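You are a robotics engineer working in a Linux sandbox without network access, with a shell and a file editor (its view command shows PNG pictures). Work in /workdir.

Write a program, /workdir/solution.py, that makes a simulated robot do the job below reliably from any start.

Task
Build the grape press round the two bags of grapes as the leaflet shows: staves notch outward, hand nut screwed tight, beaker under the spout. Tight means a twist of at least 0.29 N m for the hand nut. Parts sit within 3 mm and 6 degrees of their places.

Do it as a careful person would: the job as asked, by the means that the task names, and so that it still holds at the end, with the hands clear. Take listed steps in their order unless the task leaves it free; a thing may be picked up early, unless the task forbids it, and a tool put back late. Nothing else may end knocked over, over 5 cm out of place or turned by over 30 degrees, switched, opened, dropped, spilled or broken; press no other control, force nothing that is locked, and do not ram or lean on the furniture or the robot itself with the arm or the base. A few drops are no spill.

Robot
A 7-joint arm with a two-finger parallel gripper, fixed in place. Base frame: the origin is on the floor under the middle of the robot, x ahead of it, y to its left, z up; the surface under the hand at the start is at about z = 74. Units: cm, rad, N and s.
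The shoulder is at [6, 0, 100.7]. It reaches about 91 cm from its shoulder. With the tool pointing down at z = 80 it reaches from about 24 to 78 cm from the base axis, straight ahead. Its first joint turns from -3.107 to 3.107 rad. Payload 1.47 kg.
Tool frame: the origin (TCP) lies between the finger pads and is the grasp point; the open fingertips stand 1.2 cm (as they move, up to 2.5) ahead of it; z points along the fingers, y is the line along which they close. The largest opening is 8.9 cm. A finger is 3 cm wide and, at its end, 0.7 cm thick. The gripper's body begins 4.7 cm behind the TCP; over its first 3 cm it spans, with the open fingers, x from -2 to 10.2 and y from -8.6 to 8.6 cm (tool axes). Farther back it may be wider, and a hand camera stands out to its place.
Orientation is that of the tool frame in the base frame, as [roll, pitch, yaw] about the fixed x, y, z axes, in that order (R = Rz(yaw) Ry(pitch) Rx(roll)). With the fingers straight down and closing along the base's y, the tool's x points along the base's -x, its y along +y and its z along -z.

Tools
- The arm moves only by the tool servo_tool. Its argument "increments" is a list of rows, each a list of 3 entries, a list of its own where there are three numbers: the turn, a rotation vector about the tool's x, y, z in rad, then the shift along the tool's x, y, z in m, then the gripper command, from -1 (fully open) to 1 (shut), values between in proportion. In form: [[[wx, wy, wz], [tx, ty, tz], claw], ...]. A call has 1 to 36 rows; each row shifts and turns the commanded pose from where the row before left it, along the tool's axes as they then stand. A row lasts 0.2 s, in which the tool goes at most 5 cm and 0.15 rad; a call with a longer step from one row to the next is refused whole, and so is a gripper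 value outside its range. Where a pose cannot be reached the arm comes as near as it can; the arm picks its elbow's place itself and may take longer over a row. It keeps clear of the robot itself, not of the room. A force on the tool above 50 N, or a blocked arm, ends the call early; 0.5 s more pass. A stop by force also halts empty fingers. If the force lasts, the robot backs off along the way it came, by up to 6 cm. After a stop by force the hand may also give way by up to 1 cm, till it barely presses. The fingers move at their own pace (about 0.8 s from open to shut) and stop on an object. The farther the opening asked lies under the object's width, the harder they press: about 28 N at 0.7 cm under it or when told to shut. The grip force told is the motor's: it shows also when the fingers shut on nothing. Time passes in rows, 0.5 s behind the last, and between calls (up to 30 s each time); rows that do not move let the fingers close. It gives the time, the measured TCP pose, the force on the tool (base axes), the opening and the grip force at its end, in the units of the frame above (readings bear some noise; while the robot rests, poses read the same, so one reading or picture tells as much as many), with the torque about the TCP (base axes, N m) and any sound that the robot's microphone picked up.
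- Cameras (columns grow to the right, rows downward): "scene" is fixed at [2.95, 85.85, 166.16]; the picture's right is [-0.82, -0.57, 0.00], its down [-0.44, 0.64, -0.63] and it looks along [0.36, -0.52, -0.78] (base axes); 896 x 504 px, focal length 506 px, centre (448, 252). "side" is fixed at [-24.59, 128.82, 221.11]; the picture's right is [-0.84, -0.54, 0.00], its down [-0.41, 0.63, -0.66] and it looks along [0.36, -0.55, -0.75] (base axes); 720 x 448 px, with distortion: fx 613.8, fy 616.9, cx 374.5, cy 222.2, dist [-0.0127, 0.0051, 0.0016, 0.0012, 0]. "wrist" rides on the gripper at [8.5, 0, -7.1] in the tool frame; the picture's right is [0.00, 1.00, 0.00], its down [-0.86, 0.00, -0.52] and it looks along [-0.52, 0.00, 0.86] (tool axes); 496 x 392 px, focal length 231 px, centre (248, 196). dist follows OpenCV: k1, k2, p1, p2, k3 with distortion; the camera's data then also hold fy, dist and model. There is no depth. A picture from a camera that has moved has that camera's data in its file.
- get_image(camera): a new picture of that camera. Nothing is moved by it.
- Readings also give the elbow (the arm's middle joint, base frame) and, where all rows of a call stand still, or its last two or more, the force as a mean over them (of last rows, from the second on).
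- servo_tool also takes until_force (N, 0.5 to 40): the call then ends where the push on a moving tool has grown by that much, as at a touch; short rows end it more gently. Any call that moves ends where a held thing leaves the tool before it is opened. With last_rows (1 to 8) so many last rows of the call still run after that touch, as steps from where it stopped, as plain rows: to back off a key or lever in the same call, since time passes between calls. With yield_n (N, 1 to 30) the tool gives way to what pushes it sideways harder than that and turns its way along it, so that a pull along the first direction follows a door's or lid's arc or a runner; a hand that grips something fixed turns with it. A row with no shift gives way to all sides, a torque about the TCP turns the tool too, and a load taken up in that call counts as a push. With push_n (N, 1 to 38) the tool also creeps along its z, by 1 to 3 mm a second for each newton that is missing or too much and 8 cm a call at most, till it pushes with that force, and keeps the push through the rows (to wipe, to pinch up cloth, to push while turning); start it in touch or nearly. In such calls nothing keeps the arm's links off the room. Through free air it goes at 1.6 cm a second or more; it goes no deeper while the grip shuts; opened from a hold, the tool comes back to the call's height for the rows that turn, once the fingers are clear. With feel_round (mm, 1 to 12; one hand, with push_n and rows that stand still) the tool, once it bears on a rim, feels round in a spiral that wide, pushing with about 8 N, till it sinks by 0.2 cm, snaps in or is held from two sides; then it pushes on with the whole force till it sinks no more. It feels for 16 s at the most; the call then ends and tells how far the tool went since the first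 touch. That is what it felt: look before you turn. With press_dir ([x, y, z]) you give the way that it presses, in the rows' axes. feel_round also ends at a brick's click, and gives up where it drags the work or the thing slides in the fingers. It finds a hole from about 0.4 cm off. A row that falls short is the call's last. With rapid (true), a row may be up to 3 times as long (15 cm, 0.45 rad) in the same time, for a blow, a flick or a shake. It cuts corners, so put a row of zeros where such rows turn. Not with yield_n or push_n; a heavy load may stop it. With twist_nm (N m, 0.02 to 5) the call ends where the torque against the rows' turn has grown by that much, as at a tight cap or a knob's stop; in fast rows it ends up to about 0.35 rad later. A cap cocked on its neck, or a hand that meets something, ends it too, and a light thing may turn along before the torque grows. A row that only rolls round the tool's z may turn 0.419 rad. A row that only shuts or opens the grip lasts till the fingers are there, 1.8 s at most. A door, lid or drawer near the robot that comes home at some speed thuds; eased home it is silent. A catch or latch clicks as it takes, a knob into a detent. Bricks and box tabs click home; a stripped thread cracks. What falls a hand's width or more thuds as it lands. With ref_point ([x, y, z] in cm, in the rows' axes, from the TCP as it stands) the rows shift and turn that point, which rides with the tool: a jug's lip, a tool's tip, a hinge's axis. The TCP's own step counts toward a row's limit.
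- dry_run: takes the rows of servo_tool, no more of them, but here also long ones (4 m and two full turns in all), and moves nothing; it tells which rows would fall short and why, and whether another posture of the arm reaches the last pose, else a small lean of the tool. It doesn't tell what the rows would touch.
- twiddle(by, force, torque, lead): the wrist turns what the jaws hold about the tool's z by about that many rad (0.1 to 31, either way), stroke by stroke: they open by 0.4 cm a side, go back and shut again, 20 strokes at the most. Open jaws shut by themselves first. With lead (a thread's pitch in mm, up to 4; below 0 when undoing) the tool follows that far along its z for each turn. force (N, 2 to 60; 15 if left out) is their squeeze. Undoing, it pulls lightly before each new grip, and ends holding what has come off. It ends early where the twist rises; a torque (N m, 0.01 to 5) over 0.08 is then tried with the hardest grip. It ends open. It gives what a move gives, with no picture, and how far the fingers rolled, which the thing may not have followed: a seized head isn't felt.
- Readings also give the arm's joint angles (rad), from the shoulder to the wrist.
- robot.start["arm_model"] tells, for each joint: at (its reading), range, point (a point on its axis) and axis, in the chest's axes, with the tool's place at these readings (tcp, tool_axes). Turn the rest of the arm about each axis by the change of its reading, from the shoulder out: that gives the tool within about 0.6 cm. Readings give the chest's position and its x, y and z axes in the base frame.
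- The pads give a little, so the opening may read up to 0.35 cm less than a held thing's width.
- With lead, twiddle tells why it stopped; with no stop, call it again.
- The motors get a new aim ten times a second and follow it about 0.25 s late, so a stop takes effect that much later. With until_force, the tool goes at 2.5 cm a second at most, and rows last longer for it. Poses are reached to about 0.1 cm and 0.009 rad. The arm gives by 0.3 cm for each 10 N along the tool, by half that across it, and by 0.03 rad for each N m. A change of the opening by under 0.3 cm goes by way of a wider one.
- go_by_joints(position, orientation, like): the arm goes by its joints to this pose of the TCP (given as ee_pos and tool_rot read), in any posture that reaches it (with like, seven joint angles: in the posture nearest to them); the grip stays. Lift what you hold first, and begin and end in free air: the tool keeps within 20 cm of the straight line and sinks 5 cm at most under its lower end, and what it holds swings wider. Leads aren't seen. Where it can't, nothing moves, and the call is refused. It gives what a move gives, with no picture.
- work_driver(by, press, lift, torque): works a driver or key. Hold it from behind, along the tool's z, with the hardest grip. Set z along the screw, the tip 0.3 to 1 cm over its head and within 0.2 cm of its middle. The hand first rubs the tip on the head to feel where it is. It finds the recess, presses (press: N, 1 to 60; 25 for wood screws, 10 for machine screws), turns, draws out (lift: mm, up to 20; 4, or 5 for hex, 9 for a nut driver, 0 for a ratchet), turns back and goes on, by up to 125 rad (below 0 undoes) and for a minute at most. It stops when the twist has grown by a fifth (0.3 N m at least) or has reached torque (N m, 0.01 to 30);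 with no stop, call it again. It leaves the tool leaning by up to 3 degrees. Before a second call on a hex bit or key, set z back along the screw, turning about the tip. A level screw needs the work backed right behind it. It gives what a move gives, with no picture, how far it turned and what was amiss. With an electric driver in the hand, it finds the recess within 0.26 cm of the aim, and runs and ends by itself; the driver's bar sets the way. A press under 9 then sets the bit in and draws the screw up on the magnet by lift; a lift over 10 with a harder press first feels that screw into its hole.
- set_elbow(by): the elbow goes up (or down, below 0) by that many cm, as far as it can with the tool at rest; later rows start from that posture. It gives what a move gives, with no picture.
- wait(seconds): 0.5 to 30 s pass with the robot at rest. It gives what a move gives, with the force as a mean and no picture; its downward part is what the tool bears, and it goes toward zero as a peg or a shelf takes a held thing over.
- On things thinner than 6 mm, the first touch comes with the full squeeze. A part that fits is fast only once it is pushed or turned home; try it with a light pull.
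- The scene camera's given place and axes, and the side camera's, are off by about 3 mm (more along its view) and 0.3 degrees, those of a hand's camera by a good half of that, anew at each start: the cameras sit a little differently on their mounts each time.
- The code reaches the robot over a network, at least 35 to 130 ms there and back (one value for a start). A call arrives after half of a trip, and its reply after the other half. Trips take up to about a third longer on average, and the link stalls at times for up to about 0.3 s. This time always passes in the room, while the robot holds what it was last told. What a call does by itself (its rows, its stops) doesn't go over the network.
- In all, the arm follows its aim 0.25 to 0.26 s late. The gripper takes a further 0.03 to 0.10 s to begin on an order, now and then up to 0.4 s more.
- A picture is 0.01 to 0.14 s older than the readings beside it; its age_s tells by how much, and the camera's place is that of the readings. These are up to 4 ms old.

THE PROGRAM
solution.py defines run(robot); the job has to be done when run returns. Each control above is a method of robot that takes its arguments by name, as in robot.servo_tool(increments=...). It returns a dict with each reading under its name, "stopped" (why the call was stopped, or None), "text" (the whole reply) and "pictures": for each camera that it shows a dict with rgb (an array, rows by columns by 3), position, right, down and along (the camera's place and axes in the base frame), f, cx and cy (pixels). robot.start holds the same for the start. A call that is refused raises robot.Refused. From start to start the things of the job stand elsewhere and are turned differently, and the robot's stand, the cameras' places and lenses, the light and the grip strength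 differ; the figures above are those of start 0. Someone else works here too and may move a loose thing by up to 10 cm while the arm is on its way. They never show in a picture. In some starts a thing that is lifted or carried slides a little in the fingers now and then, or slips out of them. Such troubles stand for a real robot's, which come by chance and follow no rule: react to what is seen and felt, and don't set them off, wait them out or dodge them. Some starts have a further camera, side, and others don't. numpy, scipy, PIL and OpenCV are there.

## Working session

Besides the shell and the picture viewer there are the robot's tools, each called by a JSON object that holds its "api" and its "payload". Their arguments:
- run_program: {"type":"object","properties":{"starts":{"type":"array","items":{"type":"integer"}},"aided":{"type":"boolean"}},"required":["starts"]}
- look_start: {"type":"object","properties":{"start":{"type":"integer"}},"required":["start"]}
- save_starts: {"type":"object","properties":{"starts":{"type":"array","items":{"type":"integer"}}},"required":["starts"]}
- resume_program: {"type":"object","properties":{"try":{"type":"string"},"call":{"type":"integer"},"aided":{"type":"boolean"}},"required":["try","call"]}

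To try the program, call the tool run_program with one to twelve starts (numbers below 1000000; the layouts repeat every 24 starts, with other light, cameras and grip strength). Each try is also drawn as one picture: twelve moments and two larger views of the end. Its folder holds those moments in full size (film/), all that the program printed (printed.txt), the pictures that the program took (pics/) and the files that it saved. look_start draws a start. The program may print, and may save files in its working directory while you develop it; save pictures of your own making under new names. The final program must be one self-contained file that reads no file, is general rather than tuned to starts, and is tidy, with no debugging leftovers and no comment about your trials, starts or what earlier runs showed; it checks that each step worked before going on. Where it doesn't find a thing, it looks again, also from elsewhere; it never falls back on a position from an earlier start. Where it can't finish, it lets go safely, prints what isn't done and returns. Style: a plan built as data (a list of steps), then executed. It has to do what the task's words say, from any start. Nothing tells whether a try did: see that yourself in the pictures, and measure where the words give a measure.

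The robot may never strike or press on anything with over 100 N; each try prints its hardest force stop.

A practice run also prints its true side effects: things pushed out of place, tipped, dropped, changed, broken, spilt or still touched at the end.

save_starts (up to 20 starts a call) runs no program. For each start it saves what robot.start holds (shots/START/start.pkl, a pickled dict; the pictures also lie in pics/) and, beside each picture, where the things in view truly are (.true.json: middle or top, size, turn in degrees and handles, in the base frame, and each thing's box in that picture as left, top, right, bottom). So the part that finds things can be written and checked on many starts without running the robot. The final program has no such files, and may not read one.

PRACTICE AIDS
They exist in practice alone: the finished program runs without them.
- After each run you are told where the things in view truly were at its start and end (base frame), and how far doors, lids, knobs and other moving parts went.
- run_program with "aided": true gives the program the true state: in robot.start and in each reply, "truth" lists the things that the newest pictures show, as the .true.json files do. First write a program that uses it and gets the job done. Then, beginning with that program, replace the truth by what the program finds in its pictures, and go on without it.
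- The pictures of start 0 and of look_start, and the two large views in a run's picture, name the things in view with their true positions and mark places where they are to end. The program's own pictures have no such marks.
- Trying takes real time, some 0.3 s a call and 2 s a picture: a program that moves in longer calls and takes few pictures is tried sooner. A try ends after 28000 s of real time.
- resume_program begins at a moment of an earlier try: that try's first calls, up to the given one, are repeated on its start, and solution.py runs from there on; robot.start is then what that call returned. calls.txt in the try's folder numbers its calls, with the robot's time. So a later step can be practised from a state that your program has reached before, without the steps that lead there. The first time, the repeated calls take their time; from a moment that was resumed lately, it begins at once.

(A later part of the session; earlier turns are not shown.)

```bash
cd /workdir/dev/src; cat dd_scene.py e_arm.py
```

```text
# ---------------------------------------------------------------- what stands where

STANDING = (1, 1, 0.005, 3e-4, 3e-4, 0.3)
CREDIBLE = 0.36


class Part(Body):
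    """A part of the press. It is `doubted` while it may have moved since it was last looked at."""

    def __init__(self, kind, pose):
        super().__init__(kind.shape, pose)
        self.kind, self.doubted, self.tight, self.gripped = kind, False, False, None


class Seat(Body):
    """A place for a part of some kind, with the way of offsets that leads there."""

    def __init__(self, kind, pose, way):
        super().__init__(kind.shape, pose)
        self.kind, self.way = kind, np.array(way, float)


def probes(kind, poses):
    """For many poses, a dozen points inside the part."""
    return (poses[:, :3, :3] @ kind.shape.core[:12].T).swapaxes(1, 2) + poses[:, None, :3, 3]


def buried(kind, poses, others):
    """For many poses, the share of the part that would be inside other bodies."""
    points = probes(kind, poses).reshape(-1, 3)
    inside = np.zeros(len(points), bool)
    for body in others:
        local = moved(inv(body.pose), points)
        near = ((local > body.shape.low) & (local < body.shape.high)).all(axis=1)
        inside[near] |= body.shape.distance(local[near]) < 0
    return inside.reshape(len(poses), -1).mean(axis=1)


def tint(kind, poses, views):
    """For many poses, the share of the part that would have its colour in the pictures."""
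    points = probes(kind, poses)
    good, count = np.zeros(len(poses)), np.zeros(len(poses))
    for view in views:
        cells = view.cells(view.project(points))
        fits = norm((view.hues - np.float32(kind.hue[:2])) / np.float32(kind.hue[2:]), axis=2) < 1
        good += (fits * view.free)[cells].sum(axis=1)
        count += view.free[cells].sum(axis=1)
    return good / (count + 1)


def favourite(fits):
    """Of some poses with their trust the first, unless another is clearly better."""
    best = max(fits, key=lambda pair: pair[1])
    return best if best[1] > 1.08 * fits[0][1] else fits[0]


class Scene:
    """The press, the things around it and the parts, as last seen.

    `shunned` are the tool poses where the hand had no luck, `phantoms` the parts that proved not to be there.
    """

    def __init__(self, press):
        self.press = press
        self.fixtures = {PRESS: Body(PRESS, press)}
        self.parts, self.seats, self.pockets, self.shunned, self.phantoms = [], [], [], [], []

    def bodies(self, *left_out):
        return [body for body in (*self.fixtures.values(), *self.parts) if body not in left_out]

    def room(self, points):
        """How far points are from the walls and the table."""
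        x, y, z = np.moveaxis(moved(inv(self.press), points), -1, 0)
        return np.minimum(np.minimum(SIDE_WALL - x, BACK_WALL - y), z)

    def clearance(self, body, others, enough=1.0):
        return gap(body, others, min(enough, self.room(moved(body.pose, body.shape.corners)).min()))

    def ground(self, points):
        """The height of the table or the board under each point."""
        points = np.c_[points[:, :2], np.full(len(points), TABLE + BOARD / 2)]
        on_board = [body.shape.distance(moved(inv(body.pose), points)) < 0 for body in self.fixtures.values()]
        return TABLE + BOARD * np.any(on_board, axis=0)

    def spots(self, step=1.0):
        """Places all over the bench where a part could lie."""
        spots = moved(self.press, list(product(np.arange(-56, SIDE_WALL, step),
                                               np.arange(BENCH_FRONT - 1, 30, step), [0])))
        spots[:, 2] = self.ground(spots)
        return spots

    def perches(self, spots):
        """Points over some spots where the middle of a part may be that leans or lies on something."""
        points = np.vstack([spots + [0, 0, z] for z in np.arange(1, 23)])
        near = np.min([body.shape.distance(moved(inv(body.pose), points)) for body in self.bodies()], axis=0)
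        return points[(near > 0.1) & (near < 3.2)]

    def seat_near(self, part):
        """The seat that a part is in or just above, if there is one."""
        return next((seat for seat in self.seats + self.pockets
                     if seat.kind is part.kind and norm((part.middle - seat.middle) * [1, 1, 0.3]) < 1), None)

    def in_sight(self, part, eye):
        """Which of some points in a part nothing hides from an eye."""
        points = moved(part.pose, part.shape.core[:30])
        hidden = [body.shape.hides(moved(inv(body.pose), points), moved(inv(body.pose), eye), 0)
                  for body in self.bodies(part)]
        return points[~np.any(hidden, axis=0)]

    def stirred(self, part, views):
        """Whether the views show a part's place well, and the part seems to have moved."""
        others = self.bodies(part)
        views = [view for view in views
                 if norm(view.eye - part.middle) < 34 and view.shows(self.in_sight(part, view.eye)).sum() > 20]
        if len(views) < 2:
            return False
        pose = fit(part.shape, part.pose, views, others=others)
        old, new = (support(part.shape, each, views, others) for each in (part.pose, pose))
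        return new < 0.3 or (new > 1.8 * old and np.dot(apart(pose, part.pose), [1, 2]) > 0.5)

    def find_fixture(self, shape, side, views, reach=15):
        """Seeks the rack, the tray or the leaflet on its side of the press."""
        yaws = bearing(self.press[:, 0]) + np.arange(-0.7, 0.71, 0.05)
        poses = scatter(lattice(moved(self.press, [*side, 0]), reach, 1), [np.eye(4)], yaws)
        others = [self.fixtures[PRESS]]
        poses = [fit(shape, pose, views, others=others, leeway=STANDING)
                 for pose in search(shape, poses, views, 4, stray=(0.4, 0.4, 0, 0, 0, 0.03))]
        scores = [support(shape, pose, views, others) for pose in poses]
        if max(scores) > 0.35:
            self.fixtures[shape] = Body(shape, poses[np.argmax(scores)])

    def trust(self, kind, pose, views, others):
        """How well edges and colour bear a part out."""
        return support(kind.shape, pose, views, others) * min(1, 0.3 + 1.4 * tint(kind, pose[None], views)[0])

    def settle(self, kind, pose, views, others, reaches=(4, 3, 2, 1.5)):
        """Fits a part's pose, flat on the ground if the pictures allow it. Gives it with its trust."""
        pose = fit(kind.shape, pose, views, reaches, others)
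        trust = self.trust(kind, pose, views, others)
        flat = pose[:3, :3] @ kind.nearest_down(pose)
        middle = moved(pose, kind.shape.middle)
        laid = shift(*middle) @ turn(*np.cross(flat, [0, 0, -1])) @ shift(*-middle) @ pose
        drop = self.ground(moved(pose, kind.shape.core[:40])).max() - Body(kind.shape, laid).lowest
        if flat[2] < -0.975 and abs(drop) < 0.5:
            laid = fit(kind.shape, shift(z=drop) @ laid, views, (2, 1.5), others, STANDING)
            laid_trust = self.trust(kind, laid, views, others)
            if laid_trust > 0.93 * trust:
                return laid, laid_trust
        return pose, trust

    def examine(self, part, views):
        """Fits a part's pose anew, and makes sure that it is not just a lookalike. Gives its trust."""
        kind, others, seat = part.kind, self.bodies(part), self.seat_near(part)
        starts = [kind.nearest_twin(seat.pose, part.pose)] if seat else []
        fits = [self.settle(kind, pose, views, others, (3, 2, 1.5)) for pose in starts]
        fits += [self.settle(kind, shift(z=z) @ part.pose, views, others, (6, 4, 3, 2, 1.5)) for z in (0, -0.5)]
        best = favourite(fits)
        part.pose, trust = favourite([best] + [self.settle(kind, pose, views, others) for pose in kind.lookalikes(best[0])])
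        return trust

    def plausible(self, part):
        """Whether a new part would rest on something and go through nothing."""
        others = self.bodies()
        return abs(self.clearance(part, others)) < 0.5 and buried(part.kind, part.pose[None], others)[0] < 0.2

    def candidates(self, kind, spots, rests, views):
        """The likeliest poses for a part of a kind that rests in some ways at some spots."""
        poses, scores = [], []
        for rest in rests:
            count = 24 * (1 + (kind is HOOP))
            yaws = np.arange(count // (kind.folds if rest[2, 2] > 0.999 else 1)) * 2 * pi / count
            likely = spots if kind is HOOP else spots[tint(kind, scatter(spots, [rest], [0]), views) > 0.2]
            tries = scatter(likely, [rest], yaws)
            score = likeness(kind.shape, tries, views, 4)
            best = np.argsort(-score)[:1500]
            if len(best):
                poses.append(tries[best])
                scores.append(score[best] * np.minimum(1, 0.3 + 1.2 * tint(kind, tries[best], views))
                              * np.clip(1.2 - 2 * buried(kind, tries[best], self.bodies()), 0, 1))
        if not poses:
            return []
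        return search(kind.shape, leaders(kind.shape, np.vstack(poses), np.hstack(scores), 60, 2), views, 10, 4)

    def find_parts(self, wanted, spots, perches, views):
        """Seeks parts of the wanted kinds: upright, then fallen, then on other things. Adds and gives them."""
        wanted, found, seen = list(wanted), [], []
        for stage, least in enumerate((0.52, 0.52, CREDIBLE)):
            others = self.bodies()
            blanked = [view.unexplained(others) for view in views if wanted]
            for kind in dict.fromkeys(wanted):
                places, rests = [(spots, kind.rests[:1]), (spots, kind.tipped), (perches, kind.slants)][stage]
                poses = [seat.pose for seat in self.seats + self.pockets if seat.kind is kind and self.plausible(seat)]
                for pose in (*poses, *self.candidates(kind, places, rests, blanked)):
                    seen.append(Part(kind, self.settle(kind, pose, views, others, (3, 2, 1.5))[0]))
            trusts = {part: self.belief(part, views, blanked) for part in seen if part.kind in wanted}
            for part in sorted(trusts, key=trusts.get, reverse=True):
                if trusts[part] > least and part.kind in wanted and self.plausible(part):
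                    wanted.remove(part.kind)
                    found.append(part)
                    self.parts.append(part)
        return found

    def belief(self, part, views, blanked):
        """The trust in a new part. It is less if it has fallen, or was a phantom before."""
        trust = np.mean([self.trust(part.kind, part.pose, each, self.bodies()) for each in (views, blanked)])
        fooled = sum(other.kind is part.kind and norm(other.middle - part.middle) < 1 for other in self.phantoms)
        return trust * (1 if part.pose[2, 2] > 0.7 else 0.9) * 0.85 ** fooled

    def find_staves(self, views):
        """Notes the rack's pockets, and adds the staves that stand in them."""
        self.pockets = [Seat(STAVE, self.fixtures[RACK].pose @ shift(x, y, BOARD), ((0, 0, 4.5), (0, 0, 2.7)))
                        for x, y in product((9.3, 3.1, -3.1, -9.3), (-3.1, 3.1))]
        self.parts += [Part(STAVE, pocket.pose) for pocket in self.pockets if any(
            self.trust(STAVE, pocket.pose @ turn(z=side), views, self.bodies()) > 0.26 for side in (0, pi))]


# ---------------------------------------------------------------- the arm

class Trouble(Exception):
    """A step did not work out."""


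class Arm:
    """The robot's readings, its kinematics and its plain moves."""

    def __init__(self, robot):
        self.robot = robot
        model = robot.start["arm_model"]
        chest = shift(*robot.start["chest position"])
        chest[:3, :3] = np.transpose(robot.start["chest axes"])
        self.rest, self.limits = np.array(model["at"]), np.array(model["range"])
        self.pivots = moved(chest, model["point"])
        self.axes = unit(np.array(model["axis"]) @ chest[:3, :3].T)
        self.rest_pose = shift(*moved(chest, model["tcp"]))
        self.rest_pose[:3, :3] = Rotation.from_matrix(
            chest[:3, :3] @ np.transpose(model["tool_axes"])).as_matrix()
        self.shoulder = self.pivots[1]
        self.note(robot.start)
        self.aim = self.before = self.pose
        self.widest = max(self.opening, 8.8)
        self.claw = -1.0

    def note(self, reply):
        self.pose = shift(*reply["ee_pos"])
        self.pose[:3, :3] = Rotation.from_euler("xyz", reply["tool_rot"]).as_matrix()
        self.joints = np.array(reply["joint angles"])
        self.opening, self.force = reply["opening"], np.array(reply["ft_force"])
        self.reply = reply
        return reply

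    def hand(self, pose=None, opening=None):
        opening = self.opening if opening is None else opening
        return Body(hand_shape(round(opening, 1)), self.pose if pose is None else pose)

    def forward(self, joints):
        """The tool poses for rows of joint angles, with each joint's pivot and axis."""
        chain, pivots, axes = np.tile(np.eye(4), (len(joints), 1, 1)), [], []
        for pivot, axis, angles in zip(self.pivots, self.axes, (joints - self.rest).T):
            pivots.append(chain[:, :3, :3] @ pivot + chain[:, :3, 3])
            axes.append(chain[:, :3, :3] @ axis)
            link = np.tile(np.eye(4), (len(joints), 1, 1))
            link[:, :3, :3] = Rotation.from_rotvec(np.outer(angles, axis)).as_matrix()
            link[:, :3, 3] = pivot - link[:, :3, :3] @ pivot
            chain = chain @ link
        return chain @ self.rest_pose, np.stack(pivots, axis=1), np.stack(axes, axis=1)

    def solve(self, poses):
        """The joint angles of tool poses with the elbow up, and which poses are in easy reach."""
        poses = np.reshape(poses, (-1, 4, 4))
        joints = np.tile([0, 0.2, 0, 1.9, 0, 1.0, 0], (len(poses), 1))
        joints[:, 0] = bearing((poses[:, :3, 3] - 25 * poses[:, :3, 2] - self.shoulder).T)
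        joints[:, 6] = wrap(joints[:, 0] - bearing(poses[:, :3, 1].T) - pi / 2)
        busy = np.arange(len(poses))
        for _ in range(16):
            reached, pivots, axes = self.forward(joints[busy])
            twist = Rotation.from_matrix(poses[busy, :3, :3] @ reached[:, :3, :3].swapaxes(1, 2))
            error = np.c_[(poses[busy, :3, 3] - reached[:, :3, 3]) / 30, twist.as_rotvec()]
            rows = np.dstack([np.cross(axes, reached[:, None, :3, 3] - pivots) / 30, axes])
            rows[:, 2] = 0
            step = np.linalg.solve(rows @ rows.swapaxes(1, 2) + 1e-3 * np.eye(7), rows @ error[..., None])[..., 0]
            joints[busy] += step / np.maximum(1, np.abs(step).max(axis=1, keepdims=True) / 0.5)
            busy = busy[np.abs(error).max(axis=1) > 1e-3]
            if not len(busy):
                break
        joints = wrap(joints - [0, 0, 0, 1.5, 0, 0, 0]) + [0, 0, 0, 1.5, 0, 0, 0]
        spare = np.array([0.1, 0.1, 0.1, 0.02, 0.1, 0.1, 0.06])
        easy = ((joints > self.limits[:, 0] + spare) & (joints < self.limits[:, 1] - spare)).all(axis=1)
        easy &= (joints[:, 3] > 0.62) & (joints[:, 5] > 0.15) & (np.abs(joints[:, 4]) < 1.9)
        easy[busy] = False
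        return joints, easy

    def stretch(self, poses):
        """About how far the wrist is from the shoulder, and how far the last joint is turned."""
        flange = poses[..., :3, 3] - 24.7 * poses[..., :3, 2] - self.shoulder
        x, y, z = np.moveaxis(np.einsum("...i,...ij->...j", flange, poses[..., :3, :3]), -1, 0)
        return np.hypot(np.hypot(x, y) - 7.6, z), np.abs(np.arctan2(y, x))

    def links(self, joints):
        """Balls along the forearm and the wrist."""
        elbow, wrist, flange = self.forward(joints[None])[1][0, [3, 4, 6]]
        return [Body(BALL, shift(*point)) for point in (*np.linspace(elbow, wrist, 6), (wrist + flange) / 2)]

    def call(self, tool, **arguments):
        """Runs one of the robot's controls. Gives why it was stopped, if it was."""
        self.before = self.pose
        try:
            return self.note(getattr(self.robot, tool)(**arguments))["stopped"]
        except self.robot.Refused as refusal:
            raise Trouble(f"the robot refused: {refusal}") from refusal

    def jump(self, pose):
        """Goes to a pose by the joints or, if the robot finds no such way, along it in straight pieces."""
        joints = self.solve(pose)[0][0]
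        try:
            stopped = self.call("go_by_joints", position=pose[:3, 3].tolist(), like=joints.tolist(),
                                orientation=Rotation.from_matrix(pose[:3, :3]).as_euler("xyz").tolist())
        except Trouble:
            path = np.linspace(self.joints, joints, int(np.abs(joints - self.joints).max() / 0.3) + 2)[1:]
            return next(filter(None, map(self.glide, [*self.forward(path)[0][:-1], pose])), None)
        self.aim = self.pose if stopped else pose
        return stopped

    def glide(self, pose, step=2.0, **options):
        """Goes straight to a pose in steps of that many cm."""
        six = unscrew(inv(self.aim) @ pose)
        count = min(36, int(max(norm(six[:3]) / step, norm(six[3:]) / min(0.12, 0.1 * step))) + 1)
        rows = [[(six[3:] / count).tolist(),
                 (six[:3] @ turn(*six[3:] * i / count)[:3, :3] / count / 100).tolist(), self.claw]
                for i in range(count)]
        stopped = self.call("servo_tool", increments=rows, **options)
        if stopped:
            gone, scale = unscrew(inv(self.aim) @ self.pose), np.repeat([1, 100], 3)
            pose = self.aim @ screw(six * np.clip(gone * scale @ six / (six * scale @ six + 1e-9), 0, 1))
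        self.aim = pose if apart(self.pose, pose)[0] < 0.6 else self.pose
        return stopped

    def grip(self, opening):
        self.claw = float(np.clip(1 - 2 * opening / self.widest, -1, 1))
        return self.call("servo_tool", increments=[[[0, 0, 0], [0, 0, 0], self.claw]] * 3)
```

```bash
cd /workdir/dev/src; cat f_plan.py
```

```text
# ---------------------------------------------------------------- choosing grips and routes

CRUISE = TABLE + 8.5
LIFT = ((0, 0, 4),)


def waypoints(way, step=1.5):
    """Points along a way that ends at the origin, from its end outward."""
    corners = np.array([*way, (0, 0, 0)], float)[::-1]
    return np.vstack([np.linspace(a, b, int(norm(b - a) / step) + 1, endpoint=False)
                      for a, b in zip(corners, corners[1:])] + [corners[-1]])


def way_out(way):
    """The way of the empty hand from a part that it has put down: first straight up."""
    return [*(offset for offset in way if offset[2] > 4), *LIFT]


def escape(scene, part, fixed):
    """The way to lift a part: straight up or, from under something fixed, first aside."""
    least = min(gap(part, fixed), 0) - 0.15

    def free(way, margin):
        above = [np.add(way[0], (0, 0, z)) for z in range(0, 14, 2)]
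        return (all(gap(part.shifted(offset), fixed) > least for offset in waypoints(way, 0.7))
                and all(gap(part.shifted(offset), fixed) > margin for offset in above))

    outward = bearing(part.middle - scene.press[:3, 3])
    asides = [circle(reach, 1, outward + swing)[0] for reach in (2, 4, 6, 9) for swing in (0, 0.8, -0.8, 1.6, -1.6, pi)]
    ways = (((*aside, 4), (*aside, 0.3)) for aside in asides)
    return LIFT if free(LIFT, least) else next((way for way in ways if free(way, 0.8)), LIFT)


class Holds:
    """What it costs to hold a part at a seat, for each of its twins and grips.

    The hand has to be free along the seat's way. To pick the part up it also comes in along its fingers.
    A part that is `held` at some width has one grip only, and that may be a closer fit.
    """

    def __init__(self, arm, scene, part, seat, picking=True, held=None):
        self.arm, self.scene, self.picking, self.margin = arm, scene, picking, -0.08 if held else 0.1
        self.seat, self.others = seat, scene.bodies(part)
        offsets = np.vstack([waypoints(seat.way), waypoints(way_out(seat.way))])
        self.offsets = np.unique(offsets[:, ::-1], axis=0)[:, ::-1]
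        self.grips, self.widths, self.grip_cost = part.kind.grips
        self.touchy = self.others if held else [seat, *self.others]
        if held:
            self.grips, self.widths, self.grip_cost = inv(part.pose)[None], np.array([held]), np.zeros(1)
        self.poses = seat.pose @ part.kind.twins
        tools = self.poses[:, None] @ self.grips
        reach, roll = arm.stretch(tools)
        lean = np.arccos(np.clip(-tools[..., 2, 2], -1, 1))
        self.cost = (0.5 * lean + lean ** 2 + 2 * np.abs(tools[..., 2, 1]) + 0.03 * roll ** 2
                     + 0.15 * np.maximum(reach - 60, 0) + 2 * np.maximum(roll - 2.6, 0))
        for tool in scene.shunned:
            self.cost += 1.5 * np.exp(-np.sum(((tools - tool) * [2, 2, 2, 0.5]) ** 2, axis=(2, 3)))
        self.cost[(reach > 65) | (lean > 1.35)] = np.inf
        for width in set(self.widths):
            some = np.isfinite(self.cost) & (self.widths == width)
            heights = tools[some][:, 2, :3] @ arm.hand(opening=width).shape.corners.T
            floor = min(seat.lowest, TABLE + BOARD)
            self.cost[some] += np.where(heights.min(axis=1) + tools[some][:, 2, 3] > floor + self.margin - 0.1, 0, np.inf)
        self.least = self.cost.min(axis=0)
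        self.openings = np.zeros(self.cost.shape)

    def clearance(self, tool, opening, stations):
        """The least room that the hand has at some stations. Less is needed below than beside it."""
        if self.scene.clearance(self.arm.hand(tool, opening), self.touchy, 0.1) < self.margin - 0.05:
            return -1
        least = 0.3
        for station in stations:
            if least > self.margin:
                least = self.scene.clearance(self.arm.hand(shift(z=0.2) @ station, opening), self.others, least)
        return least

    def check(self, grip):
        """Looks closely at a grip's cheapest twin and corrects its cost. Tells if that was done before."""
        at = self.cost[:, grip].argmin(), grip
        if self.openings[at]:
            return True
        tool, width = self.poses[at[0]] @ self.grips[grip], self.widths[grip]
        along = [shift(*offset) @ tool for offset in self.offsets]
        inward = [tool @ shift(z=-back) for back in (0, 1.5, 3, 4.5)] if self.picking else []
        self.openings[at] = width + 0.3
        least = self.clearance(tool, width + 0.3, along + [shift(z=z) @ along[-1] for z in (2.5, 5)])
        if least > self.margin and self.picking:
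            for spare in (1.6, 1.0, 0.6):
                self.openings[at] = min(width + spare, self.arm.widest)
                room = self.clearance(tool, self.openings[at], inward + [shift(z=z) @ inward[-1] for z in (2.5, 5)])
                if room > 0.15:
                    break
                self.cost[at] += 0.3
            least = min(least, room)
        if least > self.margin and self.in_reach([tool, along[-1], *inward[-1:]]):
            self.cost[at] += 4 * (0.3 - least) - 0.1
        else:
            self.cost[at] = np.inf
        self.least[grip] = self.cost[:, grip].min()
        return False

    def in_reach(self, tools):
        joints, easy = self.arm.solve(tools)
        return easy.all() and all(self.scene.clearance(ball, self.others) > 0.9 for ball in self.arm.links(joints[0]))

    def hold(self, grip):
        """The tool pose, the part's pose and the fingers' opening for a checked grip."""
        twin = self.cost[:, grip].argmin()
        return self.poses[twin] @ self.grips[grip], self.poses[twin], self.openings[twin, grip]


def shared_grip(start, end):
    """The number of the cheapest grip that serves at both poses, if there is one."""
    while True:
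        costs = start.grip_cost + start.least + end.least
        grip = costs.argmin()
        if np.isinf(costs[grip]):
            return None
        if end.check(grip) and start.check(grip):
            return grip


def free_spots(arm, scene, part, near):
    """Some roomy, level places near a point where a part may be put down."""
    spots, others = scene.spots(2), scene.bodies(part)
    x, y, _ = moved(inv(scene.press), spots).T
    radius = norm(part.shape.corners - part.shape.middle, axis=1).max()
    room = np.min([y - BENCH_FRONT - 3, SIDE_WALL - 10 - x, x + 42, np.hypot(x - 13, y) - 5], axis=0)
    for body in others:
        points = moved(body.pose, body.shape.frame)
        points = points[isinstance(body, Part) | (points[:, 2] > TABLE + BOARD + 0.3), :2]
        if len(points):
            room = np.minimum(room, KDTree(points).query(spots[:, :2])[0])
        room[body.shape.distance(moved(inv(body.pose), spots + [0, 0, 1.5])) < 0] = 0
    even = np.all([scene.ground(spots + [*aside, 0]) == spots[:, 2] for aside in circle(radius + 1.5, 12)], axis=0)
    costs = (0.04 * norm(spots - near, axis=1) + 0.5 * np.maximum(radius + 7 - room, 0)
             + 0.3 * np.maximum(np.abs(norm((spots - arm.shoulder)[:, :2], axis=1) - 48) - 10, 0))
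    order = np.argsort(costs)
    spots, chosen = spots[order[(even & (room > radius + 1))[order]]], []
    while len(spots) and len(chosen) < 3:
        chosen.append(spots[0])
        spots = spots[norm(spots - spots[0], axis=1) > 8]
    return chosen


def parking(arm, scene, part, near, rests):
    """Seats near a point where a part may be put down. Staves may go into the rack."""
    for pocket in sorted(scene.pockets, key=lambda pocket: norm(pocket.middle - near)):
        if part.kind is STAVE and gap(pocket, [other for other in scene.parts if other is not part]) > 0.5:
            for side in (0, pi):
                yield Seat(STAVE, pocket.pose @ turn(z=side), pocket.way)
    for rest, spot, yaw in product(rests, free_spots(arm, scene, part, near), np.arange(8) * pi / 4):
        if yaw < 2 * pi / part.kind.folds or abs(rest[2, 2]) < 0.999:
            yield Seat(part.kind, shift(*spot) @ turn(z=yaw) @ rest, ((0, 0, 5), (0, 0, 3)))


def tumbles(kind, pose):
    """Ways to set a part down so that it falls the rest of the way, from nearly at rest to as it is."""
    return [kind.resting(share * kind.nearest_down(pose) - pose[2, :3]) for share in (2.5, 1, 0.4, 0)]


def stopover(arm, scene, part, start, end):
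    """The first of the places where a part must be gripped anew on its way, and the grip that takes it there."""
    stops = [start, end] + [Holds(arm, scene, part, seat)
                            for seat in parking(arm, scene, part, part.middle, part.kind.rests)]
    links, checked, changed = np.zeros((len(stops), len(stops))), {}, range(len(stops))
    while True:
        least = np.array([stop.least for stop in stops])
        for k in changed:
            links[k] = links[:, k] = 5 + (start.grip_cost + least[k] + least).min(axis=1)
        costs, onward = dijkstra(links, indices=1, return_predecessors=True)
        if np.isinf(costs[0]):
            return None
        changed = [0]
        while changed[-1] != 1:
            changed.append(onward[changed[-1]])
        legs = [leg for leg in zip(changed, changed[1:]) if leg not in checked]
        if not legs:
            return stops[changed[1]], shared_grip(start, stops[changed[1]])
        for a, b in legs:
            checked[a, b] = shared_grip(stops[a], stops[b])


def elsewhere(arm, scene, part, start, held=None):
    """The first free place to which some grip takes a part, and that grip."""
    pose = arm.pose @ part.pose if held else part.pose
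    for seat in parking(arm, scene, part, pose[:3, 3], part.kind.rests + tumbles(part.kind, pose)):
        there = Holds(arm, scene, part, seat, False, held)
        grip = shared_grip(start or there, there)
        if grip is not None:
            return there, grip
    return None


def laden(arm, pose, load):
    """The hand and its load at a tool pose."""
    return [arm.hand(pose)] + [Body(part.shape, pose @ part.pose) for part in load]


def raised(arm, pose, load, height):
    """As a list, the pose within reach that has hand and load above a height, unless they are there already."""
    rise = height - min(body.lowest for body in laden(arm, pose, load))
    if rise < 0.5:
        return []
    inward = unit((arm.shoulder - pose[:3, 3]) * [1, 1, 0])
    tries = np.array([shift(*(inward * pull + [0, 0, rise])) @ pose for pull in (0, 2, 4, 7, 10, 14, 18, -5, -10)])
    return list(tries[arm.solve(tries)[1]][:1])


def route(arm, scene, goal, load):
    """Poses that lead the hand and its load to a goal by the joints, no higher than need be."""
    others = scene.bodies()

    def survey(joints):
        pose = arm.forward(joints[None])[0][0]
        bodies = laden(arm, pose, load)
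        room = min(scene.clearance(body, others, 2) for body in bodies + arm.links(joints))
        return pose, room, min(body.lowest for body in bodies)

    def clear(stops):
        ends, rooms, heights = zip(*map(survey, stops[[0, -1]]))
        for a, b in zip(stops, stops[1:]):
            for joints in np.linspace(a, b, int(np.abs(b - a) @ [25, 25, 15, 20, 12, 12, 4]) + 3)[1:]:
                pose, room, height = survey(joints)
                gone, ahead = (np.dot(apart(pose, end), [0.2, 1.6]) - 0.2 for end in ends)
                if room < min(1.8, gone + min(rooms[0], 0), ahead) or height < min(CRUISE, *heights) - 0.6:
                    return False
        return True

    for height in CRUISE + np.array([0, 4, 8, 12, 15, 19, 24, 30]):
        poses = raised(arm, arm.pose, load, height) + raised(arm, goal, load, height) + [goal]
        joints, easy = arm.solve(poses)
        if easy.all() and clear(np.vstack([arm.joints, joints])):
            return poses
    return None


def viewpoints(arm, mount, target, distance, side, slant):
    """Tool poses that show a target from about that side and slant, the best first."""
    wish = np.array([-np.sin(slant) * np.cos(side), -np.sin(slant) * np.sin(side), -np.cos(slant)])
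    outward = bearing(target - arm.shoulder)
    poses, costs = [], []
    for roll, lean, swing, ahead, far in product(np.arange(16) * pi / 8, (-0.25, 0, 0.25, 0.5, 0.75),
                                                 (-0.3, 0, 0.3), (0.45, 0.2), (1, 1.3)):
        pose = turn(z=outward) @ turn(swing, -lean, 0) @ turn(z=roll) @ DOWN
        sight = pose[:3, :3] @ [-np.sin(ahead), 0, np.cos(ahead)]
        poses.append(shift(*(target - sight * distance * far - pose[:3, :3] @ mount[:3, 3])) @ pose)
        costs.append(3 * norm(sight - wish) + 0.6 * np.hypot(lean, swing) + 2 * far)
    joints, easy = arm.solve(poses)
    order = np.argsort(costs + 0.05 * np.abs(joints - arm.joints).max(axis=1))
    return np.array(poses)[order[easy[order]]]
```

```bash
cd /workdir/dev/src; cat g_job.py
```

```text
# ---------------------------------------------------------------- the plan

@dataclass(eq=False)
class Step:
    """Bring a part of a kind to a place on the press, along a way of offsets that ends there.

    With a `twist` it is then screwed down till it takes that torque.
    """
    title: str
    kind: Kind
    place: np.ndarray
    way: tuple
    twist: float = 0.0
    seat: Seat = None
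    part: Part = None
    attempts: int = 0


def spun(angle, way):
    return tuple(moved(turn(z=angle), way))


FLOOR = 7.2
PLAN = [
    Step("beaker under the spout", BEAKER, shift(11.35, 0, BOARD), ((2.6, 0, 8), (2.6, 0, 0.75), (0, 0, 0.75))),
    *(Step(f"bag {k + 1}", BAG, turn(z=k * pi) @ shift(0, 2.67, FLOOR),
           spun(k * pi, ((0, 1.5, 6), (0, 0, 4), (0, 0, 2.5)))) for k in range(2)),
    *(Step(f"stave {k + 1}", STAVE, turn(z=k * pi / 4) @ shift(0, -5.45, FLOOR),
           ((0, 0, 10.5), (0, 0, 2.5))) for k in range(8)),
    Step("hoop", HOOP, shift(z=FLOOR + 7.2), ((0, 0, 8), (0, 0, 2.6))),
    *(Step(f"half plate {k + 1}", PLATE, turn(z=k * pi) @ shift(0, 2.65, FLOOR + 5.8),
           spun(k * pi, ((0, 1.5, 6), (0, 0, 4.5), (0, 0, 3.9)))) for k in range(2)),
    *(Step(f"block {k + 1}", BLOCK, turn(z=k * pi) @ shift(1.82, 0, FLOOR + 8.4) @ ENDWISE,
           spun(k * pi, ((1, 0, 4.5), (0, 0, 3), (0, 0, 1.3)))) for k in range(2)),
    Step("disc", DISC, shift(z=FLOOR + 10.6), ((0, 0, 5.5), (0, 0, 3.7))),
    Step("washer", WASHER, shift(z=FLOOR + 11.8), ((0, 0, 4.3), (0, 0, 2.5))),
    Step("hand nut", NUT, shift(z=FLOOR + 12.3), ((0, 0, 3.8), (0, 0, 2.75)), twist=0.42),
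]

# ---------------------------------------------------------------- carrying the plan out

PITCH_MM = 1.75
SLIDES = np.array([shift(z=z) @ turn(y=a) for z, a in product(np.arange(0, 2.7, 0.1), np.arange(-0.81, 0.82, 0.03))])
ASIDE = [(0, 0), (0, 0), (0.08, 0), (-0.08, 0), (0, 0.08), (0, -0.08), (0.18, 0), (-0.18, 0), (0.1, 0.12),
         (-0.1, -0.12), (0.32, 0), (-0.32, 0)]
FIXTURES = {RACK: (-28, -11), TRAY: (32, -3), LEAFLET: (0, 22)}
SURVEY = [(-32, -3, -0.8), (-32, -3, 0.8), (10, 0, 1.6), (38, 0, 2.3), (38, 0, -2.3), (10, 0, -1.6)]


class Worker:
    """Looks, grips and places.

    `load` holds the part in the fingers, with its pose in the tool frame; `trail` the poses that
    lead the hand out of a tight place; `lost` the kinds and last places of the missing parts.
    """

    def __init__(self, robot, plan):
        self.robot, self.arm, self.plan = robot, Arm(robot), plan
        self.mount = inv(self.arm.pose) @ camera_pose(robot.start["pictures"]["wrist"])
        self.scene, self.load, self.width, self.trail = None, [], 0, []
        self.lost, self.searched, self.swing = [], True, 0

    # ---- looking

    def snap(self):
        picture = self.robot.get_image(camera="wrist")["pictures"]["wrist"]
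        return View(picture, self.arm.pose @ self.mount, self.arm.hand())

    def look(self, target, distance, side, slant=0.4):
        """Takes a picture of a point from a free place that has it in sight."""
        for pose in viewpoints(self.arm, self.mount, target, distance, side, slant)[:150]:
            hand = self.arm.hand(pose)
            if self.scene is None:
                poses = [pose] if hand.lowest > TABLE + 24 else None
            elif hand.lowest > CRUISE and self.scene.clearance(hand, self.scene.bodies(), 3) > 2.5:
                poses = route(self.arm, self.scene, pose, self.load)
            else:
                poses = None
            if poses:
                self.follow(poses)
                return self.snap()
        if distance < 40:
            return self.look(target, distance + 10, side, slant / 2)
        raise Trouble("there is no place to look from")

    def sight_press(self):
        """A picture of the press's bowl, sought where the fixed camera sees red and then all around."""
        self.arm.glide(shift(z=max(0, TABLE + 34 - self.arm.pose[2, 3])) @ self.arm.pose)
        picture = self.robot.start["pictures"]["scene"]
        place, area = red_patch(View(picture, camera_pose(picture)))
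        around = [np.r_[circle(55, 1, side)[0], TABLE + 12] for side in (0, 0.6, -0.6, 1.2, -1.2)]
        for target in [place, *around] if area else around:
            view = self.look(target, 32, bearing(target - self.arm.shoulder) + 1.6)
            place, area = red_patch(view)
            if area > 60 and norm(place - target) > 10:
                view = self.look(place, 32, bearing(place - self.arm.shoulder) + 1.6)
            if area > 60:
                return view
        raise Trouble("the press is not to be seen")

    def find_press(self):
        """Finds the press, and with it how the hand camera sits."""
        view = self.sight_press()
        place = red_patch(view)[0]
        side = bearing(place - self.arm.shoulder)
        poses = scatter(lattice(place, 3, 0.75), [np.eye(4)], np.arange(48) * pi / 24)
        views = [view] + [self.look(place + [0, 0, 1.5], 27, side + a) for a in (2.6, 0.6, -0.8, -2.4)]
        poses = [fit(PRESS, pose, views, leeway=STANDING)
                 for pose in search(PRESS, poses, views, 8, stray=(0.3, 0.3, 0, 0, 0, 0.05))]
        pose = max((pose @ turn(z=k * pi / 4) for pose in poses for k in range(8)),
                   key=lambda pose: support(PRESS, pose, views))
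        pose = calibrate(PRESS, pose, views)
        if support(PRESS, pose, views) < 0.4:
            raise Trouble("the press does not show clearly")
        self.mount = inv(view.hand.pose) @ view.pose
        self.scene = Scene(pose)
        self.scene.find_fixture(LEAFLET, FIXTURES[LEAFLET], views)
        return views

    def survey(self):
        """Pictures of the whole bench, each time from other sides."""
        press, side = self.scene.press, bearing(self.scene.press[:, 0]) + self.swing
        self.swing += 1.0
        return [self.look(moved(press, [x, y, 1]), 37, side + swing) for x, y, swing in SURVEY]

    def take_stock(self):
        """Finds the press, what stands around it, and all parts."""
        views = self.find_press()
        for reach in (15, 22, 30):
            views += self.survey()
            for shape, side in FIXTURES.items():
                self.scene.find_fixture(shape, side, views, reach)
            if all(shape in self.scene.fixtures for shape in FIXTURES):
                break
        else:
            self.scene = None
            raise Trouble("the rack, the tray or the leaflet is not to be seen")
        scene = self.scene
        for step in self.plan:
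            step.seat = Seat(step.kind, scene.press @ step.place, np.array(step.way) @ scene.press[:3, :3].T)
            scene.seats.append(step.seat)
        scene.find_staves(views)
        self.lost = [(step.kind, None) for step in self.plan]
        for stave in scene.parts:
            self.lost.remove((stave.kind, None))
        self.spot_lost(views)

    def spot_lost(self, views, place=None):
        """Seeks the missing parts in some pictures, all over the bench or around a place."""
        spots = self.scene.spots()
        perches = spots[:0]
        if place is not None:
            off = norm((spots - place)[:, :2], axis=1)
            spots, perches = spots[off < 24], self.scene.perches(spots[off < 15])
        for part in self.scene.find_parts([kind for kind, _ in self.lost], spots, perches, views):
            _, last_place = self.lost.pop([kind for kind, _ in self.lost].index(part.kind))
            part.doubted = last_place is not None
        self.searched = not self.lost

    def search_around(self, place, count):
        """Seeks the missing parts around a place, in so many pictures from all sides."""
        self.swing += 0.5
        height = 9 if norm((place - self.scene.press[:3, 3])[:2]) < 12 else 4
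        views = [self.look(np.r_[place[:2], TABLE + height], 29, self.swing + k * 2 * pi / count, 0.85 - 0.45 * (k % 2))
                 for k in range(count)]
        self.spot_lost(views, place)
        self.review(views)

    def find_lost(self):
        """Seeks the missing parts where they were last seen, then all over the bench, then at the press."""
        for place in [place for _, place in self.lost if place is not None]:
            if self.lost:
                self.search_around(place, 6)
        if self.lost:
            self.spot_lost(self.survey())
        if self.lost:
            self.search_around(self.scene.press[:3, 3], 8)
        self.searched = True

    def lose(self, part, place):
        self.scene.parts.remove(part)
        self.lost.append((part.kind, place))
        self.searched = False

    def review(self, views):
        """Marks the parts that seem to have moved."""
        for part in self.scene.parts:
            part.doubted |= self.scene.stirred(part, views)

    def inspect(self, part):
        """Looks at a part from two sides and notes where it is now."""
        scene = self.scene
        sides = bearing(part.middle - self.arm.shoulder) + np.arange(12) * pi / 6
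        for slant in (0.62, 1.0):
            eyes = part.middle + 21 * np.c_[circle(np.sin(slant), 12, sides[0]), np.full(12, np.cos(slant))]
            merit = np.array([len(scene.in_sight(part, eye)) for eye in eyes]) - 2 * np.cos(2 * (sides - sides[0]))
            if np.sort(merit)[-3] > 12 or part.lowest > TABLE + FLOOR - 1:
                break
        pairs = merit + merit[:, None] - 30 * np.maximum(np.cos(sides - sides[:, None]), -0.3)
        views = [self.look(part.middle, 21, sides[k], slant) for k in divmod(pairs.argmax(), 12)]
        if scene.examine(part, views) < 0.32:
            scene.phantoms.append(part)
            self.lose(part, part.middle)
            raise Trouble(f"the {part.kind.name} is not where it was")
        self.review(views)
        part.doubted = False
        return views

    # ---- moving

    def expect(self, stopped):
        """Raises trouble if the load is gone or a move was stopped."""
        if self.load and self.arm.opening < max(self.width - 1, 0.3 * self.width):
            place = (self.arm.before + self.arm.pose)[:3, 3] / 2
            self.lose(self.let_go(), place)
            raise Trouble("the part slipped out of the fingers")
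        if stopped:
            raise Trouble(stopped.split(";")[0])

    def follow(self, poses):
        for pose in poses:
            self.expect(self.arm.jump(pose))

    def travel(self, pose):
        poses = route(self.arm, self.scene, pose, self.load)
        if not poses:
            raise Trouble("there is no free way")
        self.follow(poses)

    def creep(self, pose, force=6):
        self.expect(self.arm.glide(pose, 0.5, until_force=force))

    def enter(self, pose):
        """Creeps into a tight place and keeps the way back in mind."""
        self.trail.append(self.arm.aim)
        self.creep(pose)

    def withdraw(self):
        while self.trail:
            self.creep(self.trail[-1], 14)
            self.trail.pop()

    def recover(self):
        """Gets the hand clear and empty. A part that catches on the way out is left where it is."""
        try:
            self.withdraw()
        except Trouble:
            if self.load:
                self.let_go()
            elif self.trail:
                self.trail.pop()
            raise
        if self.load:
            part = self.load[0]
            self.see_held(part)
            aside = elsewhere(self.arm, self.scene, part, None, self.width)
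            if not aside:
                raise Trouble(f"there is no place to put the {part.kind.name} down")
            self.put(part, aside[0].seat, wary=False)

    # ---- handling

    def pick(self, part, start, grip, views):
        """Takes a last look at a part, grips it and lifts it."""
        arm, scene = self.arm, self.scene
        tool, pose, opening = start.hold(grip)
        in_part, self.width = inv(pose) @ tool, start.widths[grip]
        scene.shunned.append(tool)
        arm.grip(opening)
        self.travel(tool @ shift(z=-4.5))
        view, others = self.snap(), scene.bodies(part)
        pose, _ = scene.settle(part.kind, pose, views + [view], others, (2, 1.5))
        if len(scene.in_sight(part, view.eye)) > 12 and scene.trust(part.kind, pose, [view], others) < 0.17:
            raise Trouble(f"the {part.kind.name} has moved")
        part.doubted = True
        self.enter(pose @ in_part)
        arm.grip(0)
        if not max(self.width - 0.5, 0.1) < arm.opening < self.width + 0.35:
            arm.grip(opening)
            raise Trouble(f"the fingers missed the {part.kind.name}")
        if part.kind is NUT and norm((part.middle - scene.press[:3, 3])[:2]) < 0.5:
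            self.loosen(opening)
        scene.parts.remove(part)
        off = unscrew(shift(z=-1.5) @ inv(arm.pose) @ arm.aim @ shift(z=1.5))
        part.pose = shift(z=1.5) @ screw(off * [1, 0, 1, 0, 1, 0]) @ shift(z=-1.5) @ inv(in_part)
        self.load, part.gripped, part.tight = [part], part.pose, False
        self.trail = [shift(*offset) @ arm.aim for offset in start.seat.way]
        self.withdraw()
        scene.shunned.pop()
        for above in raised(arm, arm.aim, self.load, CRUISE):
            self.travel(above)
        self.see_held(part)

    def see_held(self, part):
        """Notes how a part sits in the fingers, where it may have slid or turned. Gives how sure that is."""
        view, others, tool = self.snap(), self.scene.bodies(), self.arm.pose
        pads = tool @ shift(z=1.5) @ turn(y=np.arctan2(-tool[2, 0], -tool[2, 2]))
        known = [tool @ part.pose, tool @ part.gripped]
        poses = np.vstack([pads @ SLIDES @ inv(pads) @ pose for pose in known])
        poses = [*known, *leaders(part.shape, poses, likeness(part.shape, poses, [view], 3), 8, 0.5)]
        poses = [fit(part.shape, pose, [view], (5, 3, 2, 1.5), others, (0.02, 0.02, 0.1, 0.01, 0.03, 0.01), pads)
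                 for pose in poses]
        scores = np.array([support(part.shape, pose, [view], others) for pose in poses])
        scores[2:] *= [gap(Body(part.shape, pose), others) > -0.3 for pose in poses[2:]]
        changes = np.array([min(np.dot(apart(pose, old), [1, 5]) for old in known) for pose in poses])
        best = np.argmin(np.where(scores >= 0.72 * scores.max(), changes - 3 * scores, np.inf))
        part.pose = inv(tool) @ poses[best]
        return scores[best]

    def carry(self, part, seat, wary):
        """Brings a held part to the start of a seat's way. Gives the twin of the seat that its grip allows."""
        for _ in range(4):
            holds = Holds(self.arm, self.scene, part, seat, False, self.width)
            if shared_grip(holds, holds) is None:
                break
            tool, pose, _ = holds.hold(0)
            self.travel(shift(*seat.way[0]) @ tool)
            sure = self.see_held(part) > 0.3
            if np.dot(apart(tool @ part.pose, pose), [1, 5]) < 0.3 if sure else not wary:
                return pose
        raise Trouble(f"the {part.kind.name} sits askew in the fingers")

    def lower(self, part, goal, height):
        """Lowers a held part from a height till it bears. While it catches at the rim, it tries a little aside."""
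        arm = self.arm
        across = unit(arm.pose[:3, 1] * [1, 1, 0])
        for x, y in ASIDE:
            self.see_held(part)
            tool = shift(*(x * np.cross(across, [0, 0, 1]) + y * across)) @ goal @ inv(part.pose)
            if apart(tool, arm.aim)[1] > 0.2:
                break
            self.creep(shift(z=height - 0.1) @ tool, 10)
            self.trail.append(arm.aim)
            arm.glide(shift(z=-0.8) @ tool, 0.15, until_force=12 if part.kind is STAVE else 8)
            self.expect(None)
            if moved(arm.pose @ part.pose - goal, part.shape.middle)[2] < max(0.3, height - 1.5):
                return
            self.creep(self.trail.pop(), 15)
        raise Trouble(f"the {part.kind.name} does not go in")

    def tighten(self, twist):
        """Screws the nut between the fingers down. Tells if it took the twist."""
        for _ in range(5):
            stopped = self.arm.call("twiddle", by=20, lead=PITCH_MM, torque=twist)
            self.arm.aim = self.arm.pose
            if stopped:
                return "torque asked" in stopped
        return False

    def loosen(self, opening):
        """Screws the nut between the fingers off the spindle."""
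        for _ in range(4):
            self.arm.call("twiddle", by=-20, lead=-PITCH_MM, force=40, torque=0.8)
            self.arm.aim = self.arm.pose
            if self.arm.opening < self.width + 0.2:
                return
        self.arm.grip(opening)
        raise Trouble("the hand nut does not come off")

    def put(self, part, seat, twist=0.0, wary=True):
        """Sets a held part down in a seat, lets go and comes out again."""
        goal = self.carry(part, seat, wary)
        self.scene.shunned.append(goal @ inv(part.pose))
        for offset in seat.way[1:]:
            self.enter(shift(*offset) @ goal @ inv(part.pose))
        self.lower(part, goal, seat.way[-1, 2])
        self.scene.shunned.pop()
        part.tight = twist > 0 and self.tighten(twist)
        self.let_go()
        self.trail = [shift(*offset) @ self.arm.aim for offset in way_out(seat.way)]
        self.withdraw()

    def let_go(self):
        part = self.load.pop()
        part.pose, part.doubted = self.arm.pose @ part.pose, True
        self.scene.parts.append(part)
        self.arm.grip(max(self.width + 0.3, self.arm.opening))
        return part

    # ---- steps

    def in_place(self, step):
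        """Whether a step's part was last seen at its place."""
        if not self.scene or step.part not in self.scene.parts or (step.twist and not step.part.tight):
            return False
        pose = step.kind.nearest_twin(step.part.pose, step.seat.pose)
        return norm(step.part.middle - step.seat.middle) < 0.27 and apart(pose, step.seat.pose)[1] < 0.09

    def done(self, step):
        return self.in_place(step) and not step.part.doubted

    def loose_parts(self):
        placed = [step.part for step in self.plan if self.in_place(step)]
        return [part for part in self.scene.parts if part not in placed]

    def holds(self, part):
        """The grips on a part where it is. From a seat it leaves by that seat's way."""
        seat = self.scene.seat_near(part)
        way = seat.way if seat else escape(self.scene, part, self.scene.bodies(part, *self.loose_parts()))
        return Holds(self.arm, self.scene, part, Seat(part.kind, part.pose, way))

    def clear_away(self, parts):
        """Moves the first of some parts that can be gripped to a free place."""
        for part in parts:
            views = self.inspect(part)
            start = self.holds(part)
            aside = shared_grip(start, start) is not None and elsewhere(self.arm, self.scene, part, start)
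            if aside:
                self.pick(part, start, aside[1], views)
                return self.put(part, aside[0].seat, wary=False)
        raise Trouble("the hand cannot get at a part")

    def neighbours(self, body, part, reach):
        """The other loose parts within reach of a body, the nearest first."""
        gaps = {other: gap(body, [other], reach) for other in self.loose_parts() if other is not part}
        return sorted((other for other in gaps if gaps[other] < reach), key=gaps.get)

    def bring(self, step, views):
        """Brings a step's part to its place or nearer to that: onto a stopover, or by making room for it."""
        arm, scene, part = self.arm, self.scene, step.part
        end = Holds(arm, scene, part, step.seat, False)
        earlier = [other.part for other in self.plan[:self.plan.index(step) + 1]]
        in_way = [other for other in scene.parts if other not in earlier and any(
            gap(step.seat.shifted(offset), [other]) < 0.15 for offset in waypoints(step.seat.way))]
        if in_way:
            return self.clear_away(sorted(in_way, key=lambda other: -other.lowest))
        if shared_grip(end, end) is None:
            return self.clear_away(self.neighbours(step.seat, part, 8))
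        start = self.holds(part)
        if shared_grip(start, start) is None:
            return self.clear_away(self.neighbours(part, part, 8))
        there, grip = end, shared_grip(start, end)
        if grip is None:
            there, grip = stopover(arm, scene, part, start, end) or elsewhere(arm, scene, part, start) or (None, None)
        if grip is None:
            return self.clear_away(self.neighbours(part, part, 15))
        self.pick(part, start, grip, views)
        self.put(part, there.seat, step.twist if there is end else 0.0)

    def choose(self, step):
        """The part for a step: the nearest loose one of its kind."""
        loose = [part for part in self.loose_parts() if part.kind is step.kind]
        if not loose:
            self.searched = False
            raise Trouble(f"no {step.kind.name} is to be seen")
        return min(loose, key=lambda part: norm(part.middle - step.seat.middle))

    def attempt(self, step):
        """Looks at a step's part and, unless it is in place, works on it."""
        if self.scene is None:
            self.take_stock()
        self.recover()
        if self.lost and not self.searched:
            self.find_lost()
        if step.part not in self.scene.parts:
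            step.part = self.choose(step)
        for part in self.loose_parts():
            if part.doubted and part is not step.part:
                self.inspect(part)
        views = self.inspect(step.part)
        if not self.in_place(step):
            self.bring(step, views)

    def build(self):
        """Works at the first step that is not done, till none is left or one keeps failing."""
        while step := next((step for step in self.plan if not self.done(step)), None):
            step.attempts += 1
            if step.attempts > 16:
                return
            try:
                self.attempt(step)
            except Trouble as trouble:
                print(f"{step.title}: {trouble}")

    def leave(self):
        """Lets go of whatever is still held and lifts the hand clear."""
        for _ in range(4):
            try:
                self.recover()
                break
            except Trouble as trouble:
                print(f"leaving: {trouble}")
        if self.load:
            self.arm.glide(shift(z=TABLE - self.arm.aim[2, 3]) @ self.arm.aim, 0.5, until_force=4)
            self.let_go()
        self.arm.glide(shift(z=max(0, TABLE + 30 - self.arm.aim[2, 3])) @ self.arm.aim, until_force=15)


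def run(robot):
    worker = Worker(robot, [copy(step) for step in PLAN])
    worker.build()
    worker.leave()
    undone = [step.title for step in worker.plan if not worker.done(step)]
    print("Not done: " + ", ".join(undone) if undone else "The press is built and the hand nut is tight.")
```

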